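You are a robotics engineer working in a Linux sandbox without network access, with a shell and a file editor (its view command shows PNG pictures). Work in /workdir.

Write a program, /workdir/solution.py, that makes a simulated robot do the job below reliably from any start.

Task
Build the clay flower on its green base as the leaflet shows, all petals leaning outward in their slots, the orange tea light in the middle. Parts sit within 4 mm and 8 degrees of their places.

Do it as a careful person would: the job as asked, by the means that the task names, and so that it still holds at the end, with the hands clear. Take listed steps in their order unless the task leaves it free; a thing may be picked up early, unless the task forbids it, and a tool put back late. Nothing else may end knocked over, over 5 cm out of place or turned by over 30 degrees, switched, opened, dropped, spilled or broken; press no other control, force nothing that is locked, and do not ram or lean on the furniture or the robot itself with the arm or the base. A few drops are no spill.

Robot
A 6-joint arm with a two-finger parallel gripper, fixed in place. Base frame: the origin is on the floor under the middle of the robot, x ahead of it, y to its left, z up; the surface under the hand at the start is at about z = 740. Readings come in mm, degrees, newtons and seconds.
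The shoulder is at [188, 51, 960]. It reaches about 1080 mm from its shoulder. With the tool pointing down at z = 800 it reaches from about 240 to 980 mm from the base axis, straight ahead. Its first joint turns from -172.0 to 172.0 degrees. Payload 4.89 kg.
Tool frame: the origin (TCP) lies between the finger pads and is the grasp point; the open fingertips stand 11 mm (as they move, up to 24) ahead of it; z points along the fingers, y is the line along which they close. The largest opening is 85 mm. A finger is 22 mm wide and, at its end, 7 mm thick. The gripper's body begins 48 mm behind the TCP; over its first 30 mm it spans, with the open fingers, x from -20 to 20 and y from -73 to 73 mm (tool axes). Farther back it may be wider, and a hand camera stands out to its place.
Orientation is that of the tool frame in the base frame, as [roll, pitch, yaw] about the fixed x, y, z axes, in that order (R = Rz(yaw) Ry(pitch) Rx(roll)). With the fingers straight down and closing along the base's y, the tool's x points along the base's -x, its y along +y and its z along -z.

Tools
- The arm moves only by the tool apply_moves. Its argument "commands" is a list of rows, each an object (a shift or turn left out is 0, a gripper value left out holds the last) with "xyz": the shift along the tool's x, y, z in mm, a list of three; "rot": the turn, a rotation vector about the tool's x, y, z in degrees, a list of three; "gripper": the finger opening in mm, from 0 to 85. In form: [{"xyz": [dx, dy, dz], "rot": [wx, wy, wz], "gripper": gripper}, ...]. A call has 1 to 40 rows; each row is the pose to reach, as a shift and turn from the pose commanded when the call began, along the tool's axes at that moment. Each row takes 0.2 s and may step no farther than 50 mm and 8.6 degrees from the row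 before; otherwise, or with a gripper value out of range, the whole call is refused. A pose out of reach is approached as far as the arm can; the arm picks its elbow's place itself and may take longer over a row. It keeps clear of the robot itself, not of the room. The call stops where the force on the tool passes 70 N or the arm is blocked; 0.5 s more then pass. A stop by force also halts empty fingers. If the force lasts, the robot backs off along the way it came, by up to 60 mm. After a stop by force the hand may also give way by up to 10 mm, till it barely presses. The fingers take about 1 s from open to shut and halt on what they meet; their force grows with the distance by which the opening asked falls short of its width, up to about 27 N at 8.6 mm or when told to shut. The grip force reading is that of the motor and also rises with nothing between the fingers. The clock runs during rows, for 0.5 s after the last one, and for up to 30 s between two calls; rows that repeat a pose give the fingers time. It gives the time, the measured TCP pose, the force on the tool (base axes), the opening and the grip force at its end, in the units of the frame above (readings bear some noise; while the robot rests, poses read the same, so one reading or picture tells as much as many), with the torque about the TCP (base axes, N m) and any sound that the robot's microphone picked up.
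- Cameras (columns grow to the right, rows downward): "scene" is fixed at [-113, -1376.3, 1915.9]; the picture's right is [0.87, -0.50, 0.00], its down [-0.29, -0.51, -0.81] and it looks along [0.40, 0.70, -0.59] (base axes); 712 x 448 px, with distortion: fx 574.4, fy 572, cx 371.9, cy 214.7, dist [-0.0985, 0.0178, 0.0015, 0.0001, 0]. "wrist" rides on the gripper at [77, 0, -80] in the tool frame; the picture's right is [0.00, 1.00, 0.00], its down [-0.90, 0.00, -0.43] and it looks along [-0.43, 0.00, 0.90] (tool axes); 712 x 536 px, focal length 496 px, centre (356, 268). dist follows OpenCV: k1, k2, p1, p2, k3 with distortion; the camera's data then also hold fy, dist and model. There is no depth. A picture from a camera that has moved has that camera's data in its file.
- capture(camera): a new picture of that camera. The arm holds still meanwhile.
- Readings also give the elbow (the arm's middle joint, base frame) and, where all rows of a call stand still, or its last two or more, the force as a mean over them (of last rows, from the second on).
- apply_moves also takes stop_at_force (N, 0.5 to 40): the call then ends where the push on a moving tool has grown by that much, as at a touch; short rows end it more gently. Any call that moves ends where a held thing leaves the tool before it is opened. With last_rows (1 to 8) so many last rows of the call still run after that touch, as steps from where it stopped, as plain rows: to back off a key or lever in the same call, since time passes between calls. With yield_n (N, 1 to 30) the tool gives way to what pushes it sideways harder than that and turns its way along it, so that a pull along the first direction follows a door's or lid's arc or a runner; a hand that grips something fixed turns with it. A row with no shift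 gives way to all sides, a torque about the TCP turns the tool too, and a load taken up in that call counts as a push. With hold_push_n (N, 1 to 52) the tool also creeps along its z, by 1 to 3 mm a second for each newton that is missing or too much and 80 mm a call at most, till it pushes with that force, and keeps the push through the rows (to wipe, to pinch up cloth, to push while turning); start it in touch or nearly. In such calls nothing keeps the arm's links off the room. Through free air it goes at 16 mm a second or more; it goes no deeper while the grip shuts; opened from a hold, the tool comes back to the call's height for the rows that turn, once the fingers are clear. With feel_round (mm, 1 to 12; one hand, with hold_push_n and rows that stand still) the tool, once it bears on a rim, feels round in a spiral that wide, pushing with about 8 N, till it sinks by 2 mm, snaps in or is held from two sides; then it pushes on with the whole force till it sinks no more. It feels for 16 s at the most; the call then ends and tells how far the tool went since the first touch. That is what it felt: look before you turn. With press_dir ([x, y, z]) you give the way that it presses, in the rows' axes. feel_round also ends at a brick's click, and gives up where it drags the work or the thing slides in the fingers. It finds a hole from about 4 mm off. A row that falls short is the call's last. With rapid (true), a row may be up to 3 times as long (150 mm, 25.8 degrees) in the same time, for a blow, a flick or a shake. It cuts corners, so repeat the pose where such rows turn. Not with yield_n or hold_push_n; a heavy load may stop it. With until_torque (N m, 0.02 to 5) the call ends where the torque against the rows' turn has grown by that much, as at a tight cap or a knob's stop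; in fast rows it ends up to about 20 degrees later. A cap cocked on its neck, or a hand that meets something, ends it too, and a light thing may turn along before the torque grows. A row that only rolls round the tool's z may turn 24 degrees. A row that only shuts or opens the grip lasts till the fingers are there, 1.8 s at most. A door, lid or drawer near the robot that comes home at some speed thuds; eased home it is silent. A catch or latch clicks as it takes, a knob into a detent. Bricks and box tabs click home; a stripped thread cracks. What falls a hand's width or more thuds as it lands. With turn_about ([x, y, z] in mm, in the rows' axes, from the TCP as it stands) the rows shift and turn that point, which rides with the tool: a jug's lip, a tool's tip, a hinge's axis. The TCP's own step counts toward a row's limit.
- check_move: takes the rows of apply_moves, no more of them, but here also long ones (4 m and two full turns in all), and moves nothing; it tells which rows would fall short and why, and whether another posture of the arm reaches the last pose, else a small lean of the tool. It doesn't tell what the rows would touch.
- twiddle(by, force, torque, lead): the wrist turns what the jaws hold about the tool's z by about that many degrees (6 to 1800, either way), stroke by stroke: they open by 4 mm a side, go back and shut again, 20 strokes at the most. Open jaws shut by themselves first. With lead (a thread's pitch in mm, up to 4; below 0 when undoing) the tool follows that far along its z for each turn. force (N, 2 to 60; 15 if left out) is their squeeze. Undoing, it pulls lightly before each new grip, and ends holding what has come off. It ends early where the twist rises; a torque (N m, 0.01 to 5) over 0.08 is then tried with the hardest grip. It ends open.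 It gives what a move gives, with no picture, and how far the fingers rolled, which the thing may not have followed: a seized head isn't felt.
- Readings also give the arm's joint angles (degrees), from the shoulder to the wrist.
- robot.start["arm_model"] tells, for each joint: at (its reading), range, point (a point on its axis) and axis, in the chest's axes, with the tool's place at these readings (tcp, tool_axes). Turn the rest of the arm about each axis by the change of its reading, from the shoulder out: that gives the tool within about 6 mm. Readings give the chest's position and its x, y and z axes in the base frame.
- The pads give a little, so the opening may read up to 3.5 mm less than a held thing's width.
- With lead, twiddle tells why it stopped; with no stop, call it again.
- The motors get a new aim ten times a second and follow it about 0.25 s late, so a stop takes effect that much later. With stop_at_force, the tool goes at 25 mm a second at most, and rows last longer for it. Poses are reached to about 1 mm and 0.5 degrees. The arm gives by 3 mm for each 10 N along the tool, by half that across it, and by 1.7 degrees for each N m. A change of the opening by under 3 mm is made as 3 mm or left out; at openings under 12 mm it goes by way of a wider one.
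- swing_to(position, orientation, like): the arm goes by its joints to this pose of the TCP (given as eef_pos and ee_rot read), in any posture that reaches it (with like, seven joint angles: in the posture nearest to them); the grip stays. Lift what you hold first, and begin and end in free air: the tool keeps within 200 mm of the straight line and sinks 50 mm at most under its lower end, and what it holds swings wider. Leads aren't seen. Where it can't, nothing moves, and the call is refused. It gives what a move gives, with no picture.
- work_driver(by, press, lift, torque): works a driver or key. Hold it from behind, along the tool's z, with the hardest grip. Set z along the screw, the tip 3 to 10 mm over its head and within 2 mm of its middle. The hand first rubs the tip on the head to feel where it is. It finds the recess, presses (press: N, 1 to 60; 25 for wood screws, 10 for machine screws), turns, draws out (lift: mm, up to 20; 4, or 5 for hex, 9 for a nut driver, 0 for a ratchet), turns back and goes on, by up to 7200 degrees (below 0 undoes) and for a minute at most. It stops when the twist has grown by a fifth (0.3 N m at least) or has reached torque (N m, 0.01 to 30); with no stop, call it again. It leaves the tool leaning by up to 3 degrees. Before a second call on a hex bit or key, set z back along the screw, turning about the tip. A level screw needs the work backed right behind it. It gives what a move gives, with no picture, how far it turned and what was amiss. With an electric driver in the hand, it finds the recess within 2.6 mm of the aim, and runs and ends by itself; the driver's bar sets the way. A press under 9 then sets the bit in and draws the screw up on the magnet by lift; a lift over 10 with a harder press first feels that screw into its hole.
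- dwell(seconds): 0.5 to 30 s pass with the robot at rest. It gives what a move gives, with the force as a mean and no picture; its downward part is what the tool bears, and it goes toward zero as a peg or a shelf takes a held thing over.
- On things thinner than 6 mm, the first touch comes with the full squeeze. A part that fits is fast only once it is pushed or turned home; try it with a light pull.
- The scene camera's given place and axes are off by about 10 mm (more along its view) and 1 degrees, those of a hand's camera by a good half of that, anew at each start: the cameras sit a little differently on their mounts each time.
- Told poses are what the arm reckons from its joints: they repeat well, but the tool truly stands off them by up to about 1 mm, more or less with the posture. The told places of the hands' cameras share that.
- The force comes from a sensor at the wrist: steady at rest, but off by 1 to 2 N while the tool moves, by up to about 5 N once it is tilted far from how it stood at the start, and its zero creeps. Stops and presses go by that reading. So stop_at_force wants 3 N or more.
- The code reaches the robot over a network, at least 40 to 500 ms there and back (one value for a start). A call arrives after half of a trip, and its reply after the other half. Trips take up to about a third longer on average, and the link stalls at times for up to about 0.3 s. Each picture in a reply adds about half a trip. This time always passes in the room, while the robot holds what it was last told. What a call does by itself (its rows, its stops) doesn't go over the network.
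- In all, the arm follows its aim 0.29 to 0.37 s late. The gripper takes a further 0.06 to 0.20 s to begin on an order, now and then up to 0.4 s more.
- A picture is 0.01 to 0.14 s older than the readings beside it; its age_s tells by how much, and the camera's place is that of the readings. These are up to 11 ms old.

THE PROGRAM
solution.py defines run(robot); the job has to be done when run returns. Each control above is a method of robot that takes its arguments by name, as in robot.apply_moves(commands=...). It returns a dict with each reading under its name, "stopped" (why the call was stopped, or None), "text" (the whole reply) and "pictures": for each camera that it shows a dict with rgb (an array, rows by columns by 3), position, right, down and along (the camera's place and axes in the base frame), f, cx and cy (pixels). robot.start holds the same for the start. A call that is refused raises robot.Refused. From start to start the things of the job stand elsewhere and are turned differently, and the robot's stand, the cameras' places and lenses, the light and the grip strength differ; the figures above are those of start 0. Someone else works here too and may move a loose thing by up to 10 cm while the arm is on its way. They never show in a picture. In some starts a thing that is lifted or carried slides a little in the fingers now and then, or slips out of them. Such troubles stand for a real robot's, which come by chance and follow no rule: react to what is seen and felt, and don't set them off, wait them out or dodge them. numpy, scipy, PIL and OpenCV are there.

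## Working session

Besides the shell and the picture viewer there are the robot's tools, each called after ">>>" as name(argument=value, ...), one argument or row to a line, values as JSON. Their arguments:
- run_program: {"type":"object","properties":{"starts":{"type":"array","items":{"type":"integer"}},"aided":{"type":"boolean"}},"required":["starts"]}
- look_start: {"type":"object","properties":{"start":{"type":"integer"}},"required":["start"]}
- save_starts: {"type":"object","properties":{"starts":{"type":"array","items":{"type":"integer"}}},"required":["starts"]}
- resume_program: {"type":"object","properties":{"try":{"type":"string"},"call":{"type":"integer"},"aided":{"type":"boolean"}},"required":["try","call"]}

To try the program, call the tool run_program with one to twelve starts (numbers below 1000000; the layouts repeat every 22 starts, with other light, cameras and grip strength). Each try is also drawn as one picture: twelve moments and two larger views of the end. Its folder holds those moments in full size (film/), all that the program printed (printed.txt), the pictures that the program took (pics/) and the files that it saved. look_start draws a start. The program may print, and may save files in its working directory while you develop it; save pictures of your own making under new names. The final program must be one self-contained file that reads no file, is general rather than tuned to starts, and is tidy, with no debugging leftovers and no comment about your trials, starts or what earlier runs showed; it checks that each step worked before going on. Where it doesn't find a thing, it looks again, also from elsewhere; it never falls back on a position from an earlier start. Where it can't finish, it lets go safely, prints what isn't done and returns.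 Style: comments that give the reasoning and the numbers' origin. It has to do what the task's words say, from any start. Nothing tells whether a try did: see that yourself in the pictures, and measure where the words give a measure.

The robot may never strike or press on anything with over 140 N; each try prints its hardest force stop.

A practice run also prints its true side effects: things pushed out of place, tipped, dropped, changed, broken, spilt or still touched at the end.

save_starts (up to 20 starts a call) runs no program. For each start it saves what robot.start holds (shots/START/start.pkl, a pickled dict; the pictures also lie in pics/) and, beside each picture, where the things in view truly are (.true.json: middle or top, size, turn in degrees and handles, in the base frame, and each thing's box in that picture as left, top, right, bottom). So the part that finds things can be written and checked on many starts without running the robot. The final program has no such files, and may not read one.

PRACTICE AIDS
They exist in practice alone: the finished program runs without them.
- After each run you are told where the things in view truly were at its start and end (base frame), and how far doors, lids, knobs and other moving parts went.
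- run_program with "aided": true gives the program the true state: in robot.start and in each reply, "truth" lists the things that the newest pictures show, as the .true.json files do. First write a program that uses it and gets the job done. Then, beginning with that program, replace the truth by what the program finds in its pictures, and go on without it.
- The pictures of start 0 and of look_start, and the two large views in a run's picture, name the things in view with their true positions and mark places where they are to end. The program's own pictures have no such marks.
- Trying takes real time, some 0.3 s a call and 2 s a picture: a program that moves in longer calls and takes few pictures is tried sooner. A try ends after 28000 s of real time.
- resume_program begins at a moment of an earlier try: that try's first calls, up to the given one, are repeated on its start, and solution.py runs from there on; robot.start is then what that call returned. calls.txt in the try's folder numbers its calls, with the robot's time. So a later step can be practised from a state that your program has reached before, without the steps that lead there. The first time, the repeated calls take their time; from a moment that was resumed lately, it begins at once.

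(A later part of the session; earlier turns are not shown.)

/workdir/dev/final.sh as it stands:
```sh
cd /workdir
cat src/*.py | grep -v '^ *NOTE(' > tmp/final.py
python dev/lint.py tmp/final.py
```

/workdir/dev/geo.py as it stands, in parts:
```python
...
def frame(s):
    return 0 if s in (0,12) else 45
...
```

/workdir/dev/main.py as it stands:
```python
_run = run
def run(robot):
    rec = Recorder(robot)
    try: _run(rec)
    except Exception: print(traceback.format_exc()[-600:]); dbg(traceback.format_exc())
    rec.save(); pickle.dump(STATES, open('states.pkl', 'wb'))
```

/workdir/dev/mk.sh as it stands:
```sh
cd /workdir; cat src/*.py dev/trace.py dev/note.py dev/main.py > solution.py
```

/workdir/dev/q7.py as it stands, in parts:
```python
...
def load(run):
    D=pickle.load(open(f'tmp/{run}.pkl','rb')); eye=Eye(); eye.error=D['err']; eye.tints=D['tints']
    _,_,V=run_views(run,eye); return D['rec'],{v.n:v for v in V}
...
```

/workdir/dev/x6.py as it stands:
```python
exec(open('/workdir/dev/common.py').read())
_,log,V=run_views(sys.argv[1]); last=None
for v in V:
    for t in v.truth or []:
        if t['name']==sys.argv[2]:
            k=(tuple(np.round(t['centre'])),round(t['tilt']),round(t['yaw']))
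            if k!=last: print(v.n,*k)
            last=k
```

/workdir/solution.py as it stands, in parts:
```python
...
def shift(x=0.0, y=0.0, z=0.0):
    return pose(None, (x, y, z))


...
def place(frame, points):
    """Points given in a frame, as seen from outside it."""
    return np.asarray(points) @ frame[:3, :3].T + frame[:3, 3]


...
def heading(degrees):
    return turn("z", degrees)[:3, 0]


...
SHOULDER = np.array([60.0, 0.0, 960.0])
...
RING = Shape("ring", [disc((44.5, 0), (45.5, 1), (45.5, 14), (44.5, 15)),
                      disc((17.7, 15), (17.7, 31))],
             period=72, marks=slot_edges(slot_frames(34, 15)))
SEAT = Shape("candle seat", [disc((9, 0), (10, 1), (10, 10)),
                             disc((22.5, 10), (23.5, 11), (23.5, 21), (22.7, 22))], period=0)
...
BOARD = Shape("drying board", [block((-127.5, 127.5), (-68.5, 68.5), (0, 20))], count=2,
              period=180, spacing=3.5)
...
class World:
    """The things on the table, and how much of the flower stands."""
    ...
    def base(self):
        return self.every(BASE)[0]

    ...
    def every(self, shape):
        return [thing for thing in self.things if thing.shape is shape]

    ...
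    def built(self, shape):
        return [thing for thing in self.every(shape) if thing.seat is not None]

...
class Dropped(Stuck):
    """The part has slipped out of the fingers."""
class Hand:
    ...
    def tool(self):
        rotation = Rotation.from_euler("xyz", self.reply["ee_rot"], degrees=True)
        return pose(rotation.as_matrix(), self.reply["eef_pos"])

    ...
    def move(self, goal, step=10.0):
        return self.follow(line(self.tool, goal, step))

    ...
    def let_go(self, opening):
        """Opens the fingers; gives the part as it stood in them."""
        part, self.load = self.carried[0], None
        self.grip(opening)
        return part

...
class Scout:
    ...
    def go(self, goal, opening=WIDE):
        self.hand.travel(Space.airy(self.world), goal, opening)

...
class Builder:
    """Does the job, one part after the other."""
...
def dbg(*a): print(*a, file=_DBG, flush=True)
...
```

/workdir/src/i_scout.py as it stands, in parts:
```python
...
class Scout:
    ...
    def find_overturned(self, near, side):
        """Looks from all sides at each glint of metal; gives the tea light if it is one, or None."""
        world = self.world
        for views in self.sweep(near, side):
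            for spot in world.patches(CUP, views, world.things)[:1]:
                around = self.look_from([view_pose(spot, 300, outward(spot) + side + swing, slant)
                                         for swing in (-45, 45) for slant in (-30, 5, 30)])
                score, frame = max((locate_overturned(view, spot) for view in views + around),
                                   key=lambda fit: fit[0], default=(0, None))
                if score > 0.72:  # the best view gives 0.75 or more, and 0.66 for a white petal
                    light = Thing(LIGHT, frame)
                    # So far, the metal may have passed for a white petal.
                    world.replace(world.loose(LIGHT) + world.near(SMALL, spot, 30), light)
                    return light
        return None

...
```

>>> resume_program(
  try="031_start0",
  call=251,
  aided=true,
)

```text
start 0: the program ran to its end; ended at 2053 s after 765 calls; force stops 0; side effects: none; picture: runs/045_start0/film.png
truly, at the start (base frame, mm): clay flower base middle [678.0, -95.0, 756.0], turned 122.0 degrees; clay petal ring middle [322.0, 12.0, 755.0], turned 112.0 degrees; clay candle seat middle [506.0, -411.0, 751.0], turned 147.0 degrees; orange tea light middle [486.0, -71.0, 747.0], turned -178.0 degrees; large clay petal middle [521.0, 373.0, 743.0], turned -50.0 degrees; large clay petal middle [627.0, 70.0, 754.0], turned -15.0 degrees; large clay petal middle [804.0, 331.0, 743.0], turned 99.0 degrees; large clay petal middle [477.0, 87.0, 743.0], turned 141.0 degrees; large clay petal middle [768.0, 67.0, 743.0], turned -175.0 degrees; small clay petal middle [860.0, -334.0, 744.0], turned -116.0 degrees; small clay petal middle [778.0, -299.0, 744.0], turned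 -151.0 degrees; small clay petal middle [560.0, -259.0, 744.0], turned -68.0 degrees; small clay petal middle [658.0, -600.0, 744.0], turned -163.0 degrees; small clay petal middle [402.0, -276.0, 744.0], turned 64.0 degrees
truly, at the end (base frame, mm): clay flower base middle [678.0, -95.0, 756.0], turned 122.0 degrees; clay petal ring middle [679.0, -95.0, 776.0], turned 122.0 degrees; clay candle seat middle [679.0, -94.0, 793.0], turned 118.0 degrees; orange tea light middle [679.0, -94.0, 805.0], turned -178.0 degrees; large clay petal middle [698.0, -172.0, 772.0], turned -166.0 degrees; large clay petal middle [759.0, -100.0, 772.0], turned -94.0 degrees; large clay petal middle [709.0, -20.0, 772.0], turned -22.0 degrees; large clay petal middle [611.0, -137.0, 772.0], turned 122.0 degrees; large clay petal middle [618.0, -42.0, 772.0], turned 50.0 degrees; small clay petal middle [634.0, -92.0, 791.0], turned 86.0 degrees; small clay petal middle [713.0, -124.0, 791.0], turned -130.0 degrees; small clay petal middle [662.0, -136.0, 791.0], turned 158.0 degrees; small clay petal middle [717.0, -71.0, 791.0], turned -58.0 degrees; small clay petal middle [668.0, -51.0, 791.0], turned 14.0 degrees; flower leaflet middle [917.0, -59.0, 873.0], turned -90.0 degrees; small petal drying board middle [663.0, -348.0, 750.0], turned -90.0 degrees
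```

```bash
cd /workdir; cat runs/045_start0/dbg.txt | cut -c1-170 | head -24; sed -i 's/run_views(sys.argv\[1\]); last=None/run_views(sys.argv[1],None,0,330); last=None/' dev/x6.py; python dev/x6.py 045_start0 'orange tea light'
```

```text
#58 t592 search ('tea light', array([679.27, -94.31, 756.51]))
#78 t623 choose ('tea light', [777.0, -66.0, 747.0], 'tilt', '180', 'score 1.00')
   before [-0.38  0.35  0.  ] 0.78
   ALERT push [ 0. 40.  0.] [ 0.4  40.11 -0.16] 0.0
#85 t657 push 
#150 t784 search ('tea light', array([777.7 , -25.41, 747.5 ]))
#170 t822 choose ('tea light', [780.0, -27.0, 747.0], 'tilt', '180', 'score 1.00')
   before [-0.68 -0.76  0.  ] 0.81
#176 t843 take True toll 0.5 cost 2.40 lean 45 cam -0.7 width 38.0/38.2 open 58
#182 t859 set_down ([550.0, -25.0, 760.0], {'tolerance': 12})
#214 t916 search ('tea light', array([550.32, -25.09, 759.97]))
#242 t963 search ('tea light', array([550.85, -32.02, 747.71]))
#307 t1099 search ('tea light', array([551.08, -44.14, 757.97]))
#332 t1144 choose ('tea light', [551.0, -32.0, 759.0], 'tilt', '90', 'score 1.00')
   before [ 0.18  0.   -1.35] 0.67
#338 t1172 take True toll 0.0 cost 0.57 lean 15 cam -0.3 width 38.0/37.4 open 58
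#344 t1186 set_down ([550.0, -26.0, 753.0], {'tolerance': 12})
#351 t1200 choose ('tea light', [550.0, -24.0, 747.0], 'tilt', '0', 'score 0.90')
   before [-0.26  0.07 -0.  ] 0.74
#357 t1215 take True toll 0.0 cost 0.31 lean 0 cam 0.0 width 38.0/38.2 open 58
   held fit: d [-0.46 -0.3   0.01] rot [ 0.52  1.81 -0.51] edge 0.75>0.32 score 0.97 w 38.2
   there 0.92 [ 0.04 -0.24  0.  ] 
   insert (0, 0) [0.07 0.35 0.59] [-0.  -0.   1.4]
#366 t1232 build_in 3
3 (np.float64(777.0), np.float64(-66.0), np.float64(747.0)) 180 41
89 (np.float64(780.0), np.float64(-26.0), np.float64(748.0)) 180 44
186 (np.float64(551.0), np.float64(-30.0), np.float64(759.0)) 90 -178
```

```bash
cd /workdir; cat > dev/inject2.py <<'E'


# ======== development only: drops the ring a few times, then ends
_ins = Builder.insert; _n = [0]; _rng = []
def _insert(self, goal, target, offsets):
    if not _rng: _rng.append(np.random.default_rng(int(abs(self.hand.eye.error[0, 3]) * 1e4)))
    rng, hand, w = _rng[0], self.hand, self.world
    _n[0] += 1
    if hand.load.shape is RING and _n[0] <= 3:
        way = heading(rng.uniform(0, 360))
        if _n[0] == 3:
            b = min(w.every(BOARD), key=lambda b: np.linalg.norm(b.middle - SHOULDER))
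            spot = min((place(b.frame, (rng.uniform(-60, 60), s * rng.uniform(55, 85), 0)) for s in (-1, 1)), key=lambda p: -np.linalg.norm(p - w.base.middle))
            self.scout.go(shift(*(spot - w.base.frame[:3, 3])) @ hand.tool)
        else:
            hand.move(shift(*(way * (rng.uniform(12, 50) if _n[0] == 1 else rng.uniform(70, 110)))) @ hand.tool)
        hand.let_go(hand.opening + 12); dbg('   ALERT injected', hand.tool[:3, 3] - w.base.middle)
        raise Dropped('injected')
    return _ins(self, goal, target, offsets)
Builder.insert = _insert
World.lacking = lambda self: [s for s in (RING, SEAT) if not self.built(s)]
E
sh dev/mk.sh; cat dev/inject2.py >> solution.py
```

```text
(no output)
```

>>> run_program(
  starts=[1,2,3,5],
  aided=true,
)

```text
start 1: the program ran to its end; ended at 458 s after 227 calls; force stops 0; side effects: none; picture: runs/046_start1/film.png
truly, at the start (base frame, mm): clay flower base middle [422.0, 567.0, 756.0], turned 129.0 degrees; clay petal ring middle [62.0, 632.0, 755.0], turned 178.0 degrees; clay candle seat middle [504.0, 403.0, 751.0], turned -72.0 degrees; orange tea light middle [526.0, 258.0, 747.0], turned -55.0 degrees; large clay petal middle [208.0, 559.0, 743.0], turned 8.0 degrees; large clay petal middle [254.0, 984.0, 743.0], turned -59.0 degrees; large clay petal middle [341.0, 366.0, 743.0], turned 144.0 degrees; large clay petal middle [405.0, 876.0, 743.0], turned -140.0 degrees; large clay petal middle [109.0, 800.0, 743.0], turned -162.0 degrees; small clay petal middle [854.0, 493.0, 744.0], turned -1.0 degrees; small clay petal middle [663.0, 189.0, 744.0], turned -48.0 degrees; small clay petal middle [764.0, 442.0, 753.0], turned 170.0 degrees; small clay petal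 middle [519.0, 706.0, 744.0], turned -43.0 degrees; small clay petal middle [605.0, 569.0, 744.0], turned 136.0 degrees; large petal drying board middle [297.0, 782.0, 750.0], turned -45.0 degrees
truly, at the end (base frame, mm): clay flower base middle [422.0, 567.0, 756.0], turned 129.0 degrees; clay petal ring middle [423.0, 568.0, 776.0], turned 129.0 degrees; clay candle seat middle [423.0, 568.0, 793.0], turned -54.0 degrees; orange tea light middle [526.0, 258.0, 747.0], turned -55.0 degrees; large clay petal middle [208.0, 559.0, 743.0], turned 8.0 degrees; large clay petal middle [254.0, 984.0, 743.0], turned -59.0 degrees; large clay petal middle [341.0, 366.0, 743.0], turned 144.0 degrees; large clay petal middle [405.0, 876.0, 743.0], turned -140.0 degrees; large clay petal middle [109.0, 800.0, 743.0], turned -162.0 degrees; small clay petal middle [854.0, 493.0, 744.0], turned -1.0 degrees; small clay petal middle [663.0, 189.0, 744.0], turned -48.0 degrees; small clay petal middle [764.0, 442.0, 753.0], turned 170.0 degrees; small clay petal middle [519.0, 706.0, 744.0], turned -43.0 degrees; small clay petal middle [605.0, 569.0, 744.0], turned 136.0 degrees; large petal drying board middle [297.0, 782.0, 750.0], turned -45.0 degrees; flower leaflet middle [675.0, 746.0, 873.0], turned -50.0 degrees
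A ring has slipped out of the fingers; looking for it.
A ring has slipped out of the fingers; looking for it.
A ring has slipped out of the fingers; looking for it.

start 2: the program ran to its end; ended at 468 s after 228 calls; force stops 0; side effects: none; picture: runs/046_start2/film.png
truly, at the start (base frame, mm): clay flower base middle [495.0, 551.0, 756.0], turned 133.0 degrees; clay petal ring middle [453.0, 382.0, 755.0], turned 43.0 degrees; clay candle seat middle [956.0, 393.0, 751.0], turned 102.0 degrees; orange tea light middle [532.0, 311.0, 747.0], turned -120.0 degrees; large clay petal middle [383.0, 886.0, 754.0], turned 118.0 degrees; large clay petal middle [226.0, 435.0, 743.0], turned 180.0 degrees; large clay petal middle [215.0, 647.0, 743.0], turned -17.0 degrees; large clay petal middle [435.0, 832.0, 753.0], turned 92.0 degrees; large clay petal middle [321.0, 623.0, 743.0], turned 85.0 degrees; small clay petal middle [771.0, 215.0, 744.0], turned -55.0 degrees; small clay petal middle [516.0, 219.0, 744.0], turned 44.0 degrees; small clay petal middle [677.0, 567.0, 744.0], turned 43.0 degrees; small clay petal middle [552.0, 710.0, 744.0], turned 49.0 degrees; small clay petal middle [878.0, 546.0, 744.0], turned -89.0 degrees
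truly, at the end (base frame, mm): clay flower base middle [495.0, 551.0, 756.0], turned 133.0 degrees; clay petal ring middle [496.0, 552.0, 776.0], turned 61.0 degrees; clay candle seat middle [496.0, 551.0, 793.0], turned 123.0 degrees; orange tea light middle [532.0, 311.0, 747.0], turned -120.0 degrees; large clay petal middle [383.0, 886.0, 754.0], turned 118.0 degrees; large clay petal middle [226.0, 435.0, 743.0], turned 180.0 degrees; large clay petal middle [215.0, 647.0, 743.0], turned -17.0 degrees; large clay petal middle [435.0, 832.0, 753.0], turned 92.0 degrees; large clay petal middle [321.0, 623.0, 743.0], turned 85.0 degrees; small clay petal middle [771.0, 215.0, 744.0], turned -55.0 degrees; small clay petal middle [516.0, 219.0, 744.0], turned 44.0 degrees; small clay petal middle [677.0, 567.0, 744.0], turned 43.0 degrees; small clay petal middle [552.0, 710.0, 744.0], turned 49.0 degrees; small petal drying board middle [750.0, 401.0, 750.0], turned -45.0 degrees; flower leaflet middle [688.0, 815.0, 873.0], turned -44.0 degrees; large petal drying board middle [351.0, 825.0, 750.0], turned -53.0 degrees
A ring has slipped out of the fingers; looking for it.
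A ring has slipped out of the fingers; looking for it.
A ring has slipped out of the fingers; looking for it.

start 3: the program ran to its end; ended at 539 s after 228 calls; force stops 0; side effects: none; picture: runs/046_start3/film.png
truly, at the start (base frame, mm): clay flower base middle [482.0, 581.0, 756.0], turned -130.0 degrees; clay petal ring middle [204.0, 579.0, 755.0], turned -177.0 degrees; clay candle seat middle [749.0, 484.0, 751.0], turned -40.0 degrees; orange tea light middle [465.0, 328.0, 747.0], turned 54.0 degrees; large clay petal middle [390.0, 444.0, 743.0], turned 135.0 degrees; large clay petal middle [99.0, 859.0, 743.0], turned 82.0 degrees; large clay petal middle [358.0, 695.0, 753.0], turned -84.0 degrees; large clay petal middle [265.0, 872.0, 755.0], turned -124.0 degrees; large clay petal middle [111.0, 698.0, 743.0], turned 88.0 degrees; small clay petal middle [470.0, 372.0, 744.0], turned 109.0 degrees; small clay petal middle [871.0, 425.0, 744.0], turned -118.0 degrees; small clay petal middle [640.0, 220.0, 744.0], turned -79.0 degrees; small clay petal middle [327.0, 472.0, 744.0], turned -102.0 degrees; small clay petal middle [554.0, 274.0, 744.0], turned 137.0 degrees; large petal drying board middle [351.0, 791.0, 750.0], turned -38.0 degrees; small petal drying board middle [679.0, 400.0, 750.0], turned -45.0 degrees
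truly, at the end (base frame, mm): clay flower base middle [482.0, 581.0, 756.0], turned -130.0 degrees; clay petal ring middle [481.0, 582.0, 776.0], turned 158.0 degrees; clay candle seat middle [480.0, 582.0, 793.0], turned -29.0 degrees; orange tea light middle [465.0, 328.0, 747.0], turned 54.0 degrees; large clay petal middle [390.0, 444.0, 743.0], turned 135.0 degrees; large clay petal middle [99.0, 859.0, 743.0], turned 82.0 degrees; large clay petal middle [358.0, 695.0, 753.0], turned -84.0 degrees; large clay petal middle [265.0, 872.0, 755.0], turned -124.0 degrees; large clay petal middle [111.0, 698.0, 743.0], turned 88.0 degrees; small clay petal middle [470.0, 372.0, 744.0], turned 109.0 degrees; small clay petal middle [871.0, 425.0, 744.0], turned -118.0 degrees; small clay petal middle [640.0, 220.0, 744.0], turned -79.0 degrees; small clay petal middle [327.0, 472.0, 744.0], turned -102.0 degrees; small clay petal middle [554.0, 274.0, 744.0], turned 137.0 degrees; large petal drying board middle [351.0, 791.0, 750.0], turned -38.0 degrees; flower leaflet middle [709.0, 729.0, 873.0], turned -43.0 degrees
A ring has slipped out of the fingers; looking for it.
A ring has slipped out of the fingers; looking for it.
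A ring has slipped out of the fingers; looking for it.

start 5: the program ran to its end; ended at 487 s after 224 calls; force stops 0; side effects: none; picture: runs/046_start5/film.png
truly, at the start (base frame, mm): clay flower base middle [355.0, 626.0, 756.0], turned -46.0 degrees; clay petal ring middle [134.0, 591.0, 755.0], turned 88.0 degrees; clay candle seat middle [518.0, 604.0, 751.0], turned -26.0 degrees; orange tea light middle [470.0, 762.0, 747.0], turned 48.0 degrees; large clay petal middle [119.0, 973.0, 753.0], turned -88.0 degrees; large clay petal middle [21.0, 891.0, 743.0], turned 25.0 degrees; large clay petal middle [270.0, 521.0, 743.0], turned -80.0 degrees; large clay petal middle [292.0, 912.0, 753.0], turned 171.0 degrees; large clay petal middle [407.0, 822.0, 743.0], turned 38.0 degrees; small clay petal middle [494.0, 309.0, 744.0], turned 81.0 degrees; small clay petal middle [386.0, 345.0, 744.0], turned -113.0 degrees; small clay petal middle [564.0, 690.0, 744.0], turned -39.0 degrees; small clay petal middle [727.0, 510.0, 744.0], turned 141.0 degrees; small clay petal middle [431.0, 472.0, 744.0], turned -76.0 degrees
truly, at the end (base frame, mm): clay flower base middle [355.0, 626.0, 756.0], turned -46.0 degrees; clay petal ring middle [354.0, 625.0, 776.0], turned 99.0 degrees; clay candle seat middle [354.0, 624.0, 793.0], turned -88.0 degrees; orange tea light middle [470.0, 762.0, 747.0], turned 48.0 degrees; large clay petal middle [119.0, 973.0, 753.0], turned -88.0 degrees; large clay petal middle [21.0, 891.0, 743.0], turned 25.0 degrees; large clay petal middle [270.0, 521.0, 743.0], turned -80.0 degrees; large clay petal middle [292.0, 912.0, 753.0], turned 171.0 degrees; large clay petal middle [407.0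, 822.0, 743.0], turned 38.0 degrees; small clay petal middle [494.0, 309.0, 744.0], turned 81.0 degrees; small clay petal middle [386.0, 345.0, 744.0], turned -113.0 degrees; small clay petal middle [564.0, 690.0, 744.0], turned -39.0 degrees; small clay petal middle [727.0, 510.0, 744.0], turned 141.0 degrees; small clay petal middle [431.0, 472.0, 744.0], turned -76.0 degrees; flower leaflet middle [648.0, 798.0, 873.0], turned -44.0 degrees; small petal drying board middle [609.0, 471.0, 750.0], turned -45.0 degrees
A ring has slipped out of the fingers; looking for it.
A ring has slipped out of the fingers; looking for it.
A ring has slipped out of the fingers; looking for it.
```

```bash
cd /workdir; for s in 1 2 3 5; do echo == $s; grep -E "choose|injected|take|set_down|stuck|build_in|push|search|ring \[" runs/046_start$s/dbg.txt | cut -c1-120; python dev/x6.py 046_start$s 'clay petal ring' | sed 's/np.float64//g' | tr '\n' ';'; echo; done
```

```text
== 1
#56 t110 choose ('ring', [62.0, 632.0, 756.0], 'tilt', '0', 'score 0.73')
#61 t123 take True toll 0.0 cost 0.24 lean 0 cam -0.0 width 35.4/36.1 open 55
   ALERT injected [-15.2   46.31  94.99]
#80 t151 search ('ring', array([407.4, 614.5, 740. ]))
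#99 t203 search ('ring', array([407.02, 615.99, 781.25]))
#105 t214 choose ('ring', [407.0, 616.0, 782.0], 'tilt', '9', 'score 0.67')
#111 t231 take True toll 0.0 cost 0.26 lean 8 cam 0.1 width 35.4/36.1 open 55
   ALERT injected [103.3   20.41  94.99]
#130 t261 search ('ring', array([525.9, 588.6, 740. ]))
#136 t273 choose ('ring', [530.0, 592.0, 769.0], 'tilt', '17', 'score 0.79')
#142 t289 take True toll 0.0 cost 0.31 lean 17 cam 0.3 width 35.4/35.6 open 55
   ALERT injected [262.6  -81.09  94.59]
#157 t313 search ('ring', array([685.2, 487.1, 740. ]))
#163 t325 choose ('ring', [693.0, 496.0, 774.0], 'tilt', '24', 'score 0.83')
#168 t344 take True toll 0.0 cost 0.47 lean 20 cam -0.3 width 35.4/35.3 open 55
#174 t357 set_down ([425.0, 350.0, 756.0], {'tolerance': 12})
#181 t369 choose ('ring', [425.0, 351.0, 756.0], 'tilt', '0', 'score 0.75')
#186 t383 take True toll 0.0 cost 0.24 lean 0 cam 0.0 width 35.4/36.1 open 55
#195 t402 build_in 1
   ring [ 0.32  0.45 -0.07] 0.82
#206 t419 choose ('candle seat', [503.0, 403.0, 751.0], 'tilt', '0', 'score 0.83')
#212 t432 take True toll 0.0 cost 0.25 lean 0 cam -0.0 width 47.0/46.8 open 67
#221 t451 build_in 2
   ring [ 0.21 -0.03 -0.05] 0.82
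2 ((62.0), (632.0), (755.0)) 0 178;65 ((423.0), (568.0), (826.0)) 0 130;71 ((407.0), (616.0), (781.0)) 10 130;115 ((423.0), (568.0), (826.0)) 1 128;121 ((530.0), (592.0), (768.0)) 17 126;146 ((423.0), (569.0), (826.0)) 0 129;154 ((693.0), (496.0), (773.0)) 24 132;178 ((425.0), (350.0), (755.0)) 0 138;190 ((423.0), (568.0), (827.0)) 0 129;198 ((423.0), (569.0), (776.0)) 0 129;224 ((423.0), (568.0), (776.0)) 0 129;
== 2
#58 t108 choose ('ring', [453.0, 381.0, 755.0], 'tilt', '0', 'score 0.77')
#64 t122 take True toll 0.0 cost 0.24 lean 0 cam 0.0 width 35.4/34.7 open 55
   ALERT injected [-23.02   8.37  94.2 ]
#82 t147 search ('ring', array([473.4, 560. , 740. ]))
#100 t198 search ('ring', array([462.87, 561.66, 783.83]))
#105 t206 choose ('ring', [463.0, 562.0, 784.0], 'tilt', '9', 'score 0.67')
#111 t233 take True toll 0.0 cost 0.25 lean 8 cam 0.0 width 35.4/36.0 open 55
   ALERT injected [71.78 26.67 94.2 ]
#128 t259 search ('ring', array([568.2, 578.3, 740. ]))
#135 t273 choose ('ring', [568.0, 577.0, 777.0], 'tilt', '0', 'score 0.69')
#140 t287 take True toll 0.0 cost 0.24 lean 0 cam -0.0 width 35.4/36.0 open 55
   ALERT injected [254.68 -71.43  94.7 ]
#154 t308 search ('ring', array([751.1, 480.2, 740. ]))
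#166 t336 choose ('ring', [751.0, 480.0, 776.0], 'tilt', '0', 'score 0.67')
#171 t358 take True toll 0.0 cost 0.24 lean 0 cam 0.0 width 35.4/35.5 open 55
#176 t369 set_down ([550.0, 400.0, 756.0], {'tolerance': 12})
#182 t380 choose ('ring', [550.0, 400.0, 756.0], 'tilt', '0', 'score 0.76')
#188 t394 take True toll 0.0 cost 0.24 lean 0 cam 0.0 width 35.4/35.5 open 55
#197 t412 build_in 1
   ring [ 0.45  0.36 -0.17] 0.88
#208 t428 choose ('candle seat', [957.0, 393.0, 751.0], 'tilt', '0', 'score 0.89')
#214 t442 take True toll 0.0 cost 0.41 lean 15 cam -0.3 width 47.0/46.7 open 67
#223 t462 build_in 2
   ring [-0.06 -0.24 -0.19] 0.87
3 ((453.0), (382.0), (755.0)) 0 43;68 ((497.0), (552.0), (827.0)) 0 61;74 ((463.0), (562.0), (784.0)) 10 62;115 ((496.0), (552.0), (826.0)) 1 61;120 ((567.0), (578.0), (776.0)) 0 60;144 ((497.0), (552.0), (827.0)) 1 61;151 ((751.0), (481.0), (775.0)) 0 61;179 ((550.0), (401.0), (755.0)) 0 66;192 ((496.0), (551.0), (826.0)) 0 61;200 ((496.0), (553.0), (776.0)) 0 61;225 ((496.0), (552.0), (776.0)) 0 61;
== 3
#56 t126 choose ('ring', [204.0, 579.0, 756.0], 'tilt', '0', 'score 0.72')
#59 t132 take False toll 0.0 cost 0.24 lean 0 cam 0.0 width 35.4/55.2 open 55
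#71 t158 choose ('ring', [176.0, 639.0, 756.0], 'tilt', '0', 'score 0.79')
#77 t176 take True toll 0.0 cost 0.24 lean 0 cam 0.0 width 35.4/36.0 open 55
   ALERT injected [-33.59  35.56  95.09]
#96 t210 search ('ring', array([447.1, 617.3, 740. ]))
#102 t226 choose ('ring', [445.0, 617.0, 781.0], 'tilt', '9', 'score 0.68')
#108 t251 take True toll 0.0 cost 0.26 lean 10 cam 0.1 width 35.4/35.3 open 55
   ALERT injected [-2.19 70.66 94.19]
#127 t288 search ('ring', array([478.5, 652.4, 740. ]))
#132 t301 choose ('ring', [479.0, 654.0, 776.0], 'tilt', '0', 'score 0.66')
#138 t322 take True toll 0.0 cost 0.24 lean 0 cam 0.0 width 35.4/35.6 open 55
#144 t336 set_down ([325.0, 600.0, 755.0], {'tolerance': 12})
#150 t348 choose ('ring', [325.0, 601.0, 756.0], 'tilt', '0', 'score 0.79')
#156 t367 take True toll 0.0 cost 0.24 lean 0 cam 0.0 width 35.4/35.6 open 55
   ALERT injected [ 158.91 -231.84   94.89]
#170 t392 search ('ring', array([639.6, 349.9, 740. ]))
#182 t428 choose ('ring', [639.0, 348.0, 775.0], 'tilt', '2', 'score 0.66')
#187 t445 take True toll 0.0 cost 0.24 lean 0 cam 0.0 width 35.4/35.6 open 55
#196 t467 build_in 1
   ring [-0.34 -0.29  0.19] 0.86
#208 t491 choose ('candle seat', [749.0, 484.0, 751.0], 'tilt', '0', 'score 0.91')
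#213 t507 take True toll 0.0 cost 0.25 lean 0 cam 0.0 width 47.0/46.8 open 67
#222 t529 build_in 2
   ring [0.02 0.13 0.16] 0.86
3 ((204.0), (579.0), (755.0)) 0 -177;59 ((176.0), (639.0), (755.0)) 0 -177;81 ((481.0), (582.0), (827.0)) 0 158;87 ((445.0), (618.0), (781.0)) 10 157;112 ((481.0), (582.0), (826.0)) 2 159;118 ((479.0), (654.0), (776.0)) 0 154;147 ((326.0), (601.0), (755.0)) 0 174;160 ((480.0), (582.0), (827.0)) 0 158;167 ((639.0), (350.0), (775.0)) 0 161;191 ((481.0), (582.0), (827.0)) 2 157;199 ((481.0), (582.0), (776.0)) 0 158;
== 5
#58 t122 choose ('ring', [134.0, 591.0, 756.0], 'tilt', '0', 'score 0.77')
#61 t127 take False toll 0.0 cost 0.24 lean 0 cam 0.0 width 35.4/55.2 open 55
#72 t149 choose ('ring', [197.0, 568.0, 756.0], 'tilt', '0', 'score 0.79')
#78 t166 take True toll 0.0 cost 0.24 lean 0 cam 0.0 width 35.4/36.0 open 55
   ALERT injected [-17.51 -16.56  94.6 ]
#96 t195 search ('ring', array([336.3, 608.5, 740. ]))
#102 t213 choose ('ring', [329.0, 602.0, 784.0], 'tilt', '10', 'score 0.67')
#108 t231 take True toll 0.0 cost 0.24 lean 4 cam 0.0 width 35.4/34.8 open 55
   ALERT injected [ 79.89 -49.86  94.9 ]
#127 t263 search ('ring', array([433.7, 575.2, 740. ]))
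#132 t276 choose ('ring', [444.0, 565.0, 769.0], 'tilt', '18', 'score 0.79')
#137 t295 take True toll 0.0 cost 0.30 lean 15 cam 0.1 width 35.4/36.0 open 55
#143 t309 set_down ([325.0, 426.0, 756.0], {'tolerance': 12})
#150 t322 choose ('ring', [325.0, 427.0, 756.0], 'tilt', '0', 'score 0.77')
#156 t338 take True toll 0.0 cost 0.24 lean 0 cam 0.0 width 35.4/36.0 open 55
   ALERT injected [ 322.09 -123.36   94.9 ]
#171 t364 search ('ring', array([675.9, 501.7, 740. ]))
#177 t379 choose ('ring', [677.0, 503.0, 775.0], 'tilt', '9', 'score 0.66')
#183 t402 take True toll 0.0 cost 0.26 lean 10 cam 0.2 width 35.4/35.6 open 55
#192 t422 build_in 1
   ring [0.53 0.07 0.31] 0.87
#203 t441 choose ('candle seat', [518.0, 605.0, 751.0], 'tilt', '0', 'score 0.88')
#209 t457 take True toll 0.0 cost 0.30 lean 0 cam 0.0 width 47.0/46.4 open 67
#218 t478 build_in 2
   ring [0.21 0.14 0.33] 0.85
2 ((134.0), (591.0), (755.0)) 0 88;61 ((198.0), (568.0), (755.0)) 0 89;82 ((354.0), (624.0), (827.0)) 0 99;88 ((329.0), (601.0), (784.0)) 10 100;112 ((354.0), (624.0), (826.0)) 0 98;118 ((444.0), (564.0), (769.0)) 18 97;147 ((325.0), (426.0), (755.0)) 0 119;160 ((354.0), (625.0), (826.0)) 1 98;168 ((677.0), (503.0), (775.0)) 9 99;187 ((355.0), (625.0), (827.0)) 0 98;195 ((354.0), (625.0), (776.0)) 0 99;
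```

```bash
cd /workdir; cp -r src src_046; sh dev/final.sh && cp tmp/final.py solution.py; wc -l solution.py
```

```text
long 1731 101 """Looks from all sides at each glint of metal; gives the tea light if
no doc __init__ 15
no doc __init__ 7
no doc __init__ 6
no doc __init__ 11
2028 lines
2027 solution.py
```

```bash
cd /workdir; sed -i 's|"""Looks from all sides at each glint of metal; gives the tea light if it is one, or None."""|"""Looks from all sides at glints of metal; gives the tea light if one is that, or None."""|' src/i_scout.py; sh dev/final.sh && cp tmp/final.py solution.py; cp -r src/. src_046/; md5sum solution.py; cat dev/rep.py
```

```text
no doc __init__ 15
no doc __init__ 7
no doc __init__ 6
no doc __init__ 11
2028 lines
266cc37e106f9cafc2e9066ee0725627  solution.py
"""compact report of runs: rep.py 018_start3 ..."""
import sys,re,pickle,glob,numpy as np
np.set_printoptions(suppress=True,linewidth=170,precision=1)
runs=[r for a in sys.argv[1:] for r in sorted(glob.glob(f'/workdir/runs/{a}*'))]
for run in runs:
    L=open(run+'/dbg.txt').read().split('\n'); print('==',run.split('/')[-1], L[0][:75] if L else '')
    tag=''; out=[]
    for l in L:
        nums=lambda s:[float(x) for x in re.findall(r'-?\d+\.?\d*',s)]
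        if l.startswith('#'):
            if 'choose' in l: tag=l.split()[0]+' '+l.split("'")[1]
            if 'take False' in l or 'HOLDING' in l or 'inf}' in l or ' search' in l: out.append(l[:110])
            if 'choose' in l and float(l.split('score ')[1][:4])<0.68: out.append(l[:110])
        elif l.startswith('   held'):
            n=nums(l)
            if np.linalg.norm(n[:3])>2.5 or np.linalg.norm(n[3:6])>4 or n[8]<0.7: out.append(tag+l[2:120])
        elif l.startswith('   before'):
            n=nums(l)
            if n[-1]<0.6 or np.linalg.norm(n[:3])>1.5: out.append(tag+l[2:])
        elif l.startswith('   there'):
            if nums(l)[0]<0.45: out.append(tag+l[2:])
        elif l.startswith('   base'):
            n=nums(l)
            if n[3]<0.62 or np.abs(n[:3]).max()>1: out.append(tag+l[2:])
        elif l.startswith('   parts'):
            n=np.array(nums(l)).reshape(-1,3)
            if len(n) and (n[:,0].min()<0.7 or n[:,1].max()>2.5 or n[:,2].max()>5): out.append(tag+' parts worst %.2f %.1f %.0f'%(n[:,0].min(),n[:,1].max(),n[:,2].max()))
        elif l.startswith('   insert'):
            n=nums(l)
            if n[4]>2.8 or n[0] or n[1]: out.append(tag+l[2:])
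        elif l.startswith(('   dropped','   bumped','   #','   ALERT')) or not l.startswith(' ') and l: out.append(tag+' '+l[:150])
    print('\n'.join('  '+o for o in out))
    print('  moves',sum('set_down' in l for l in L),'blind',sum(l.endswith('blind') for l in L),'printed:',open(run+'/printed.txt').read()[:200])
    import moved
    try: print('  moved',moved.moved(run))
    except Exception as e: print(e)
```

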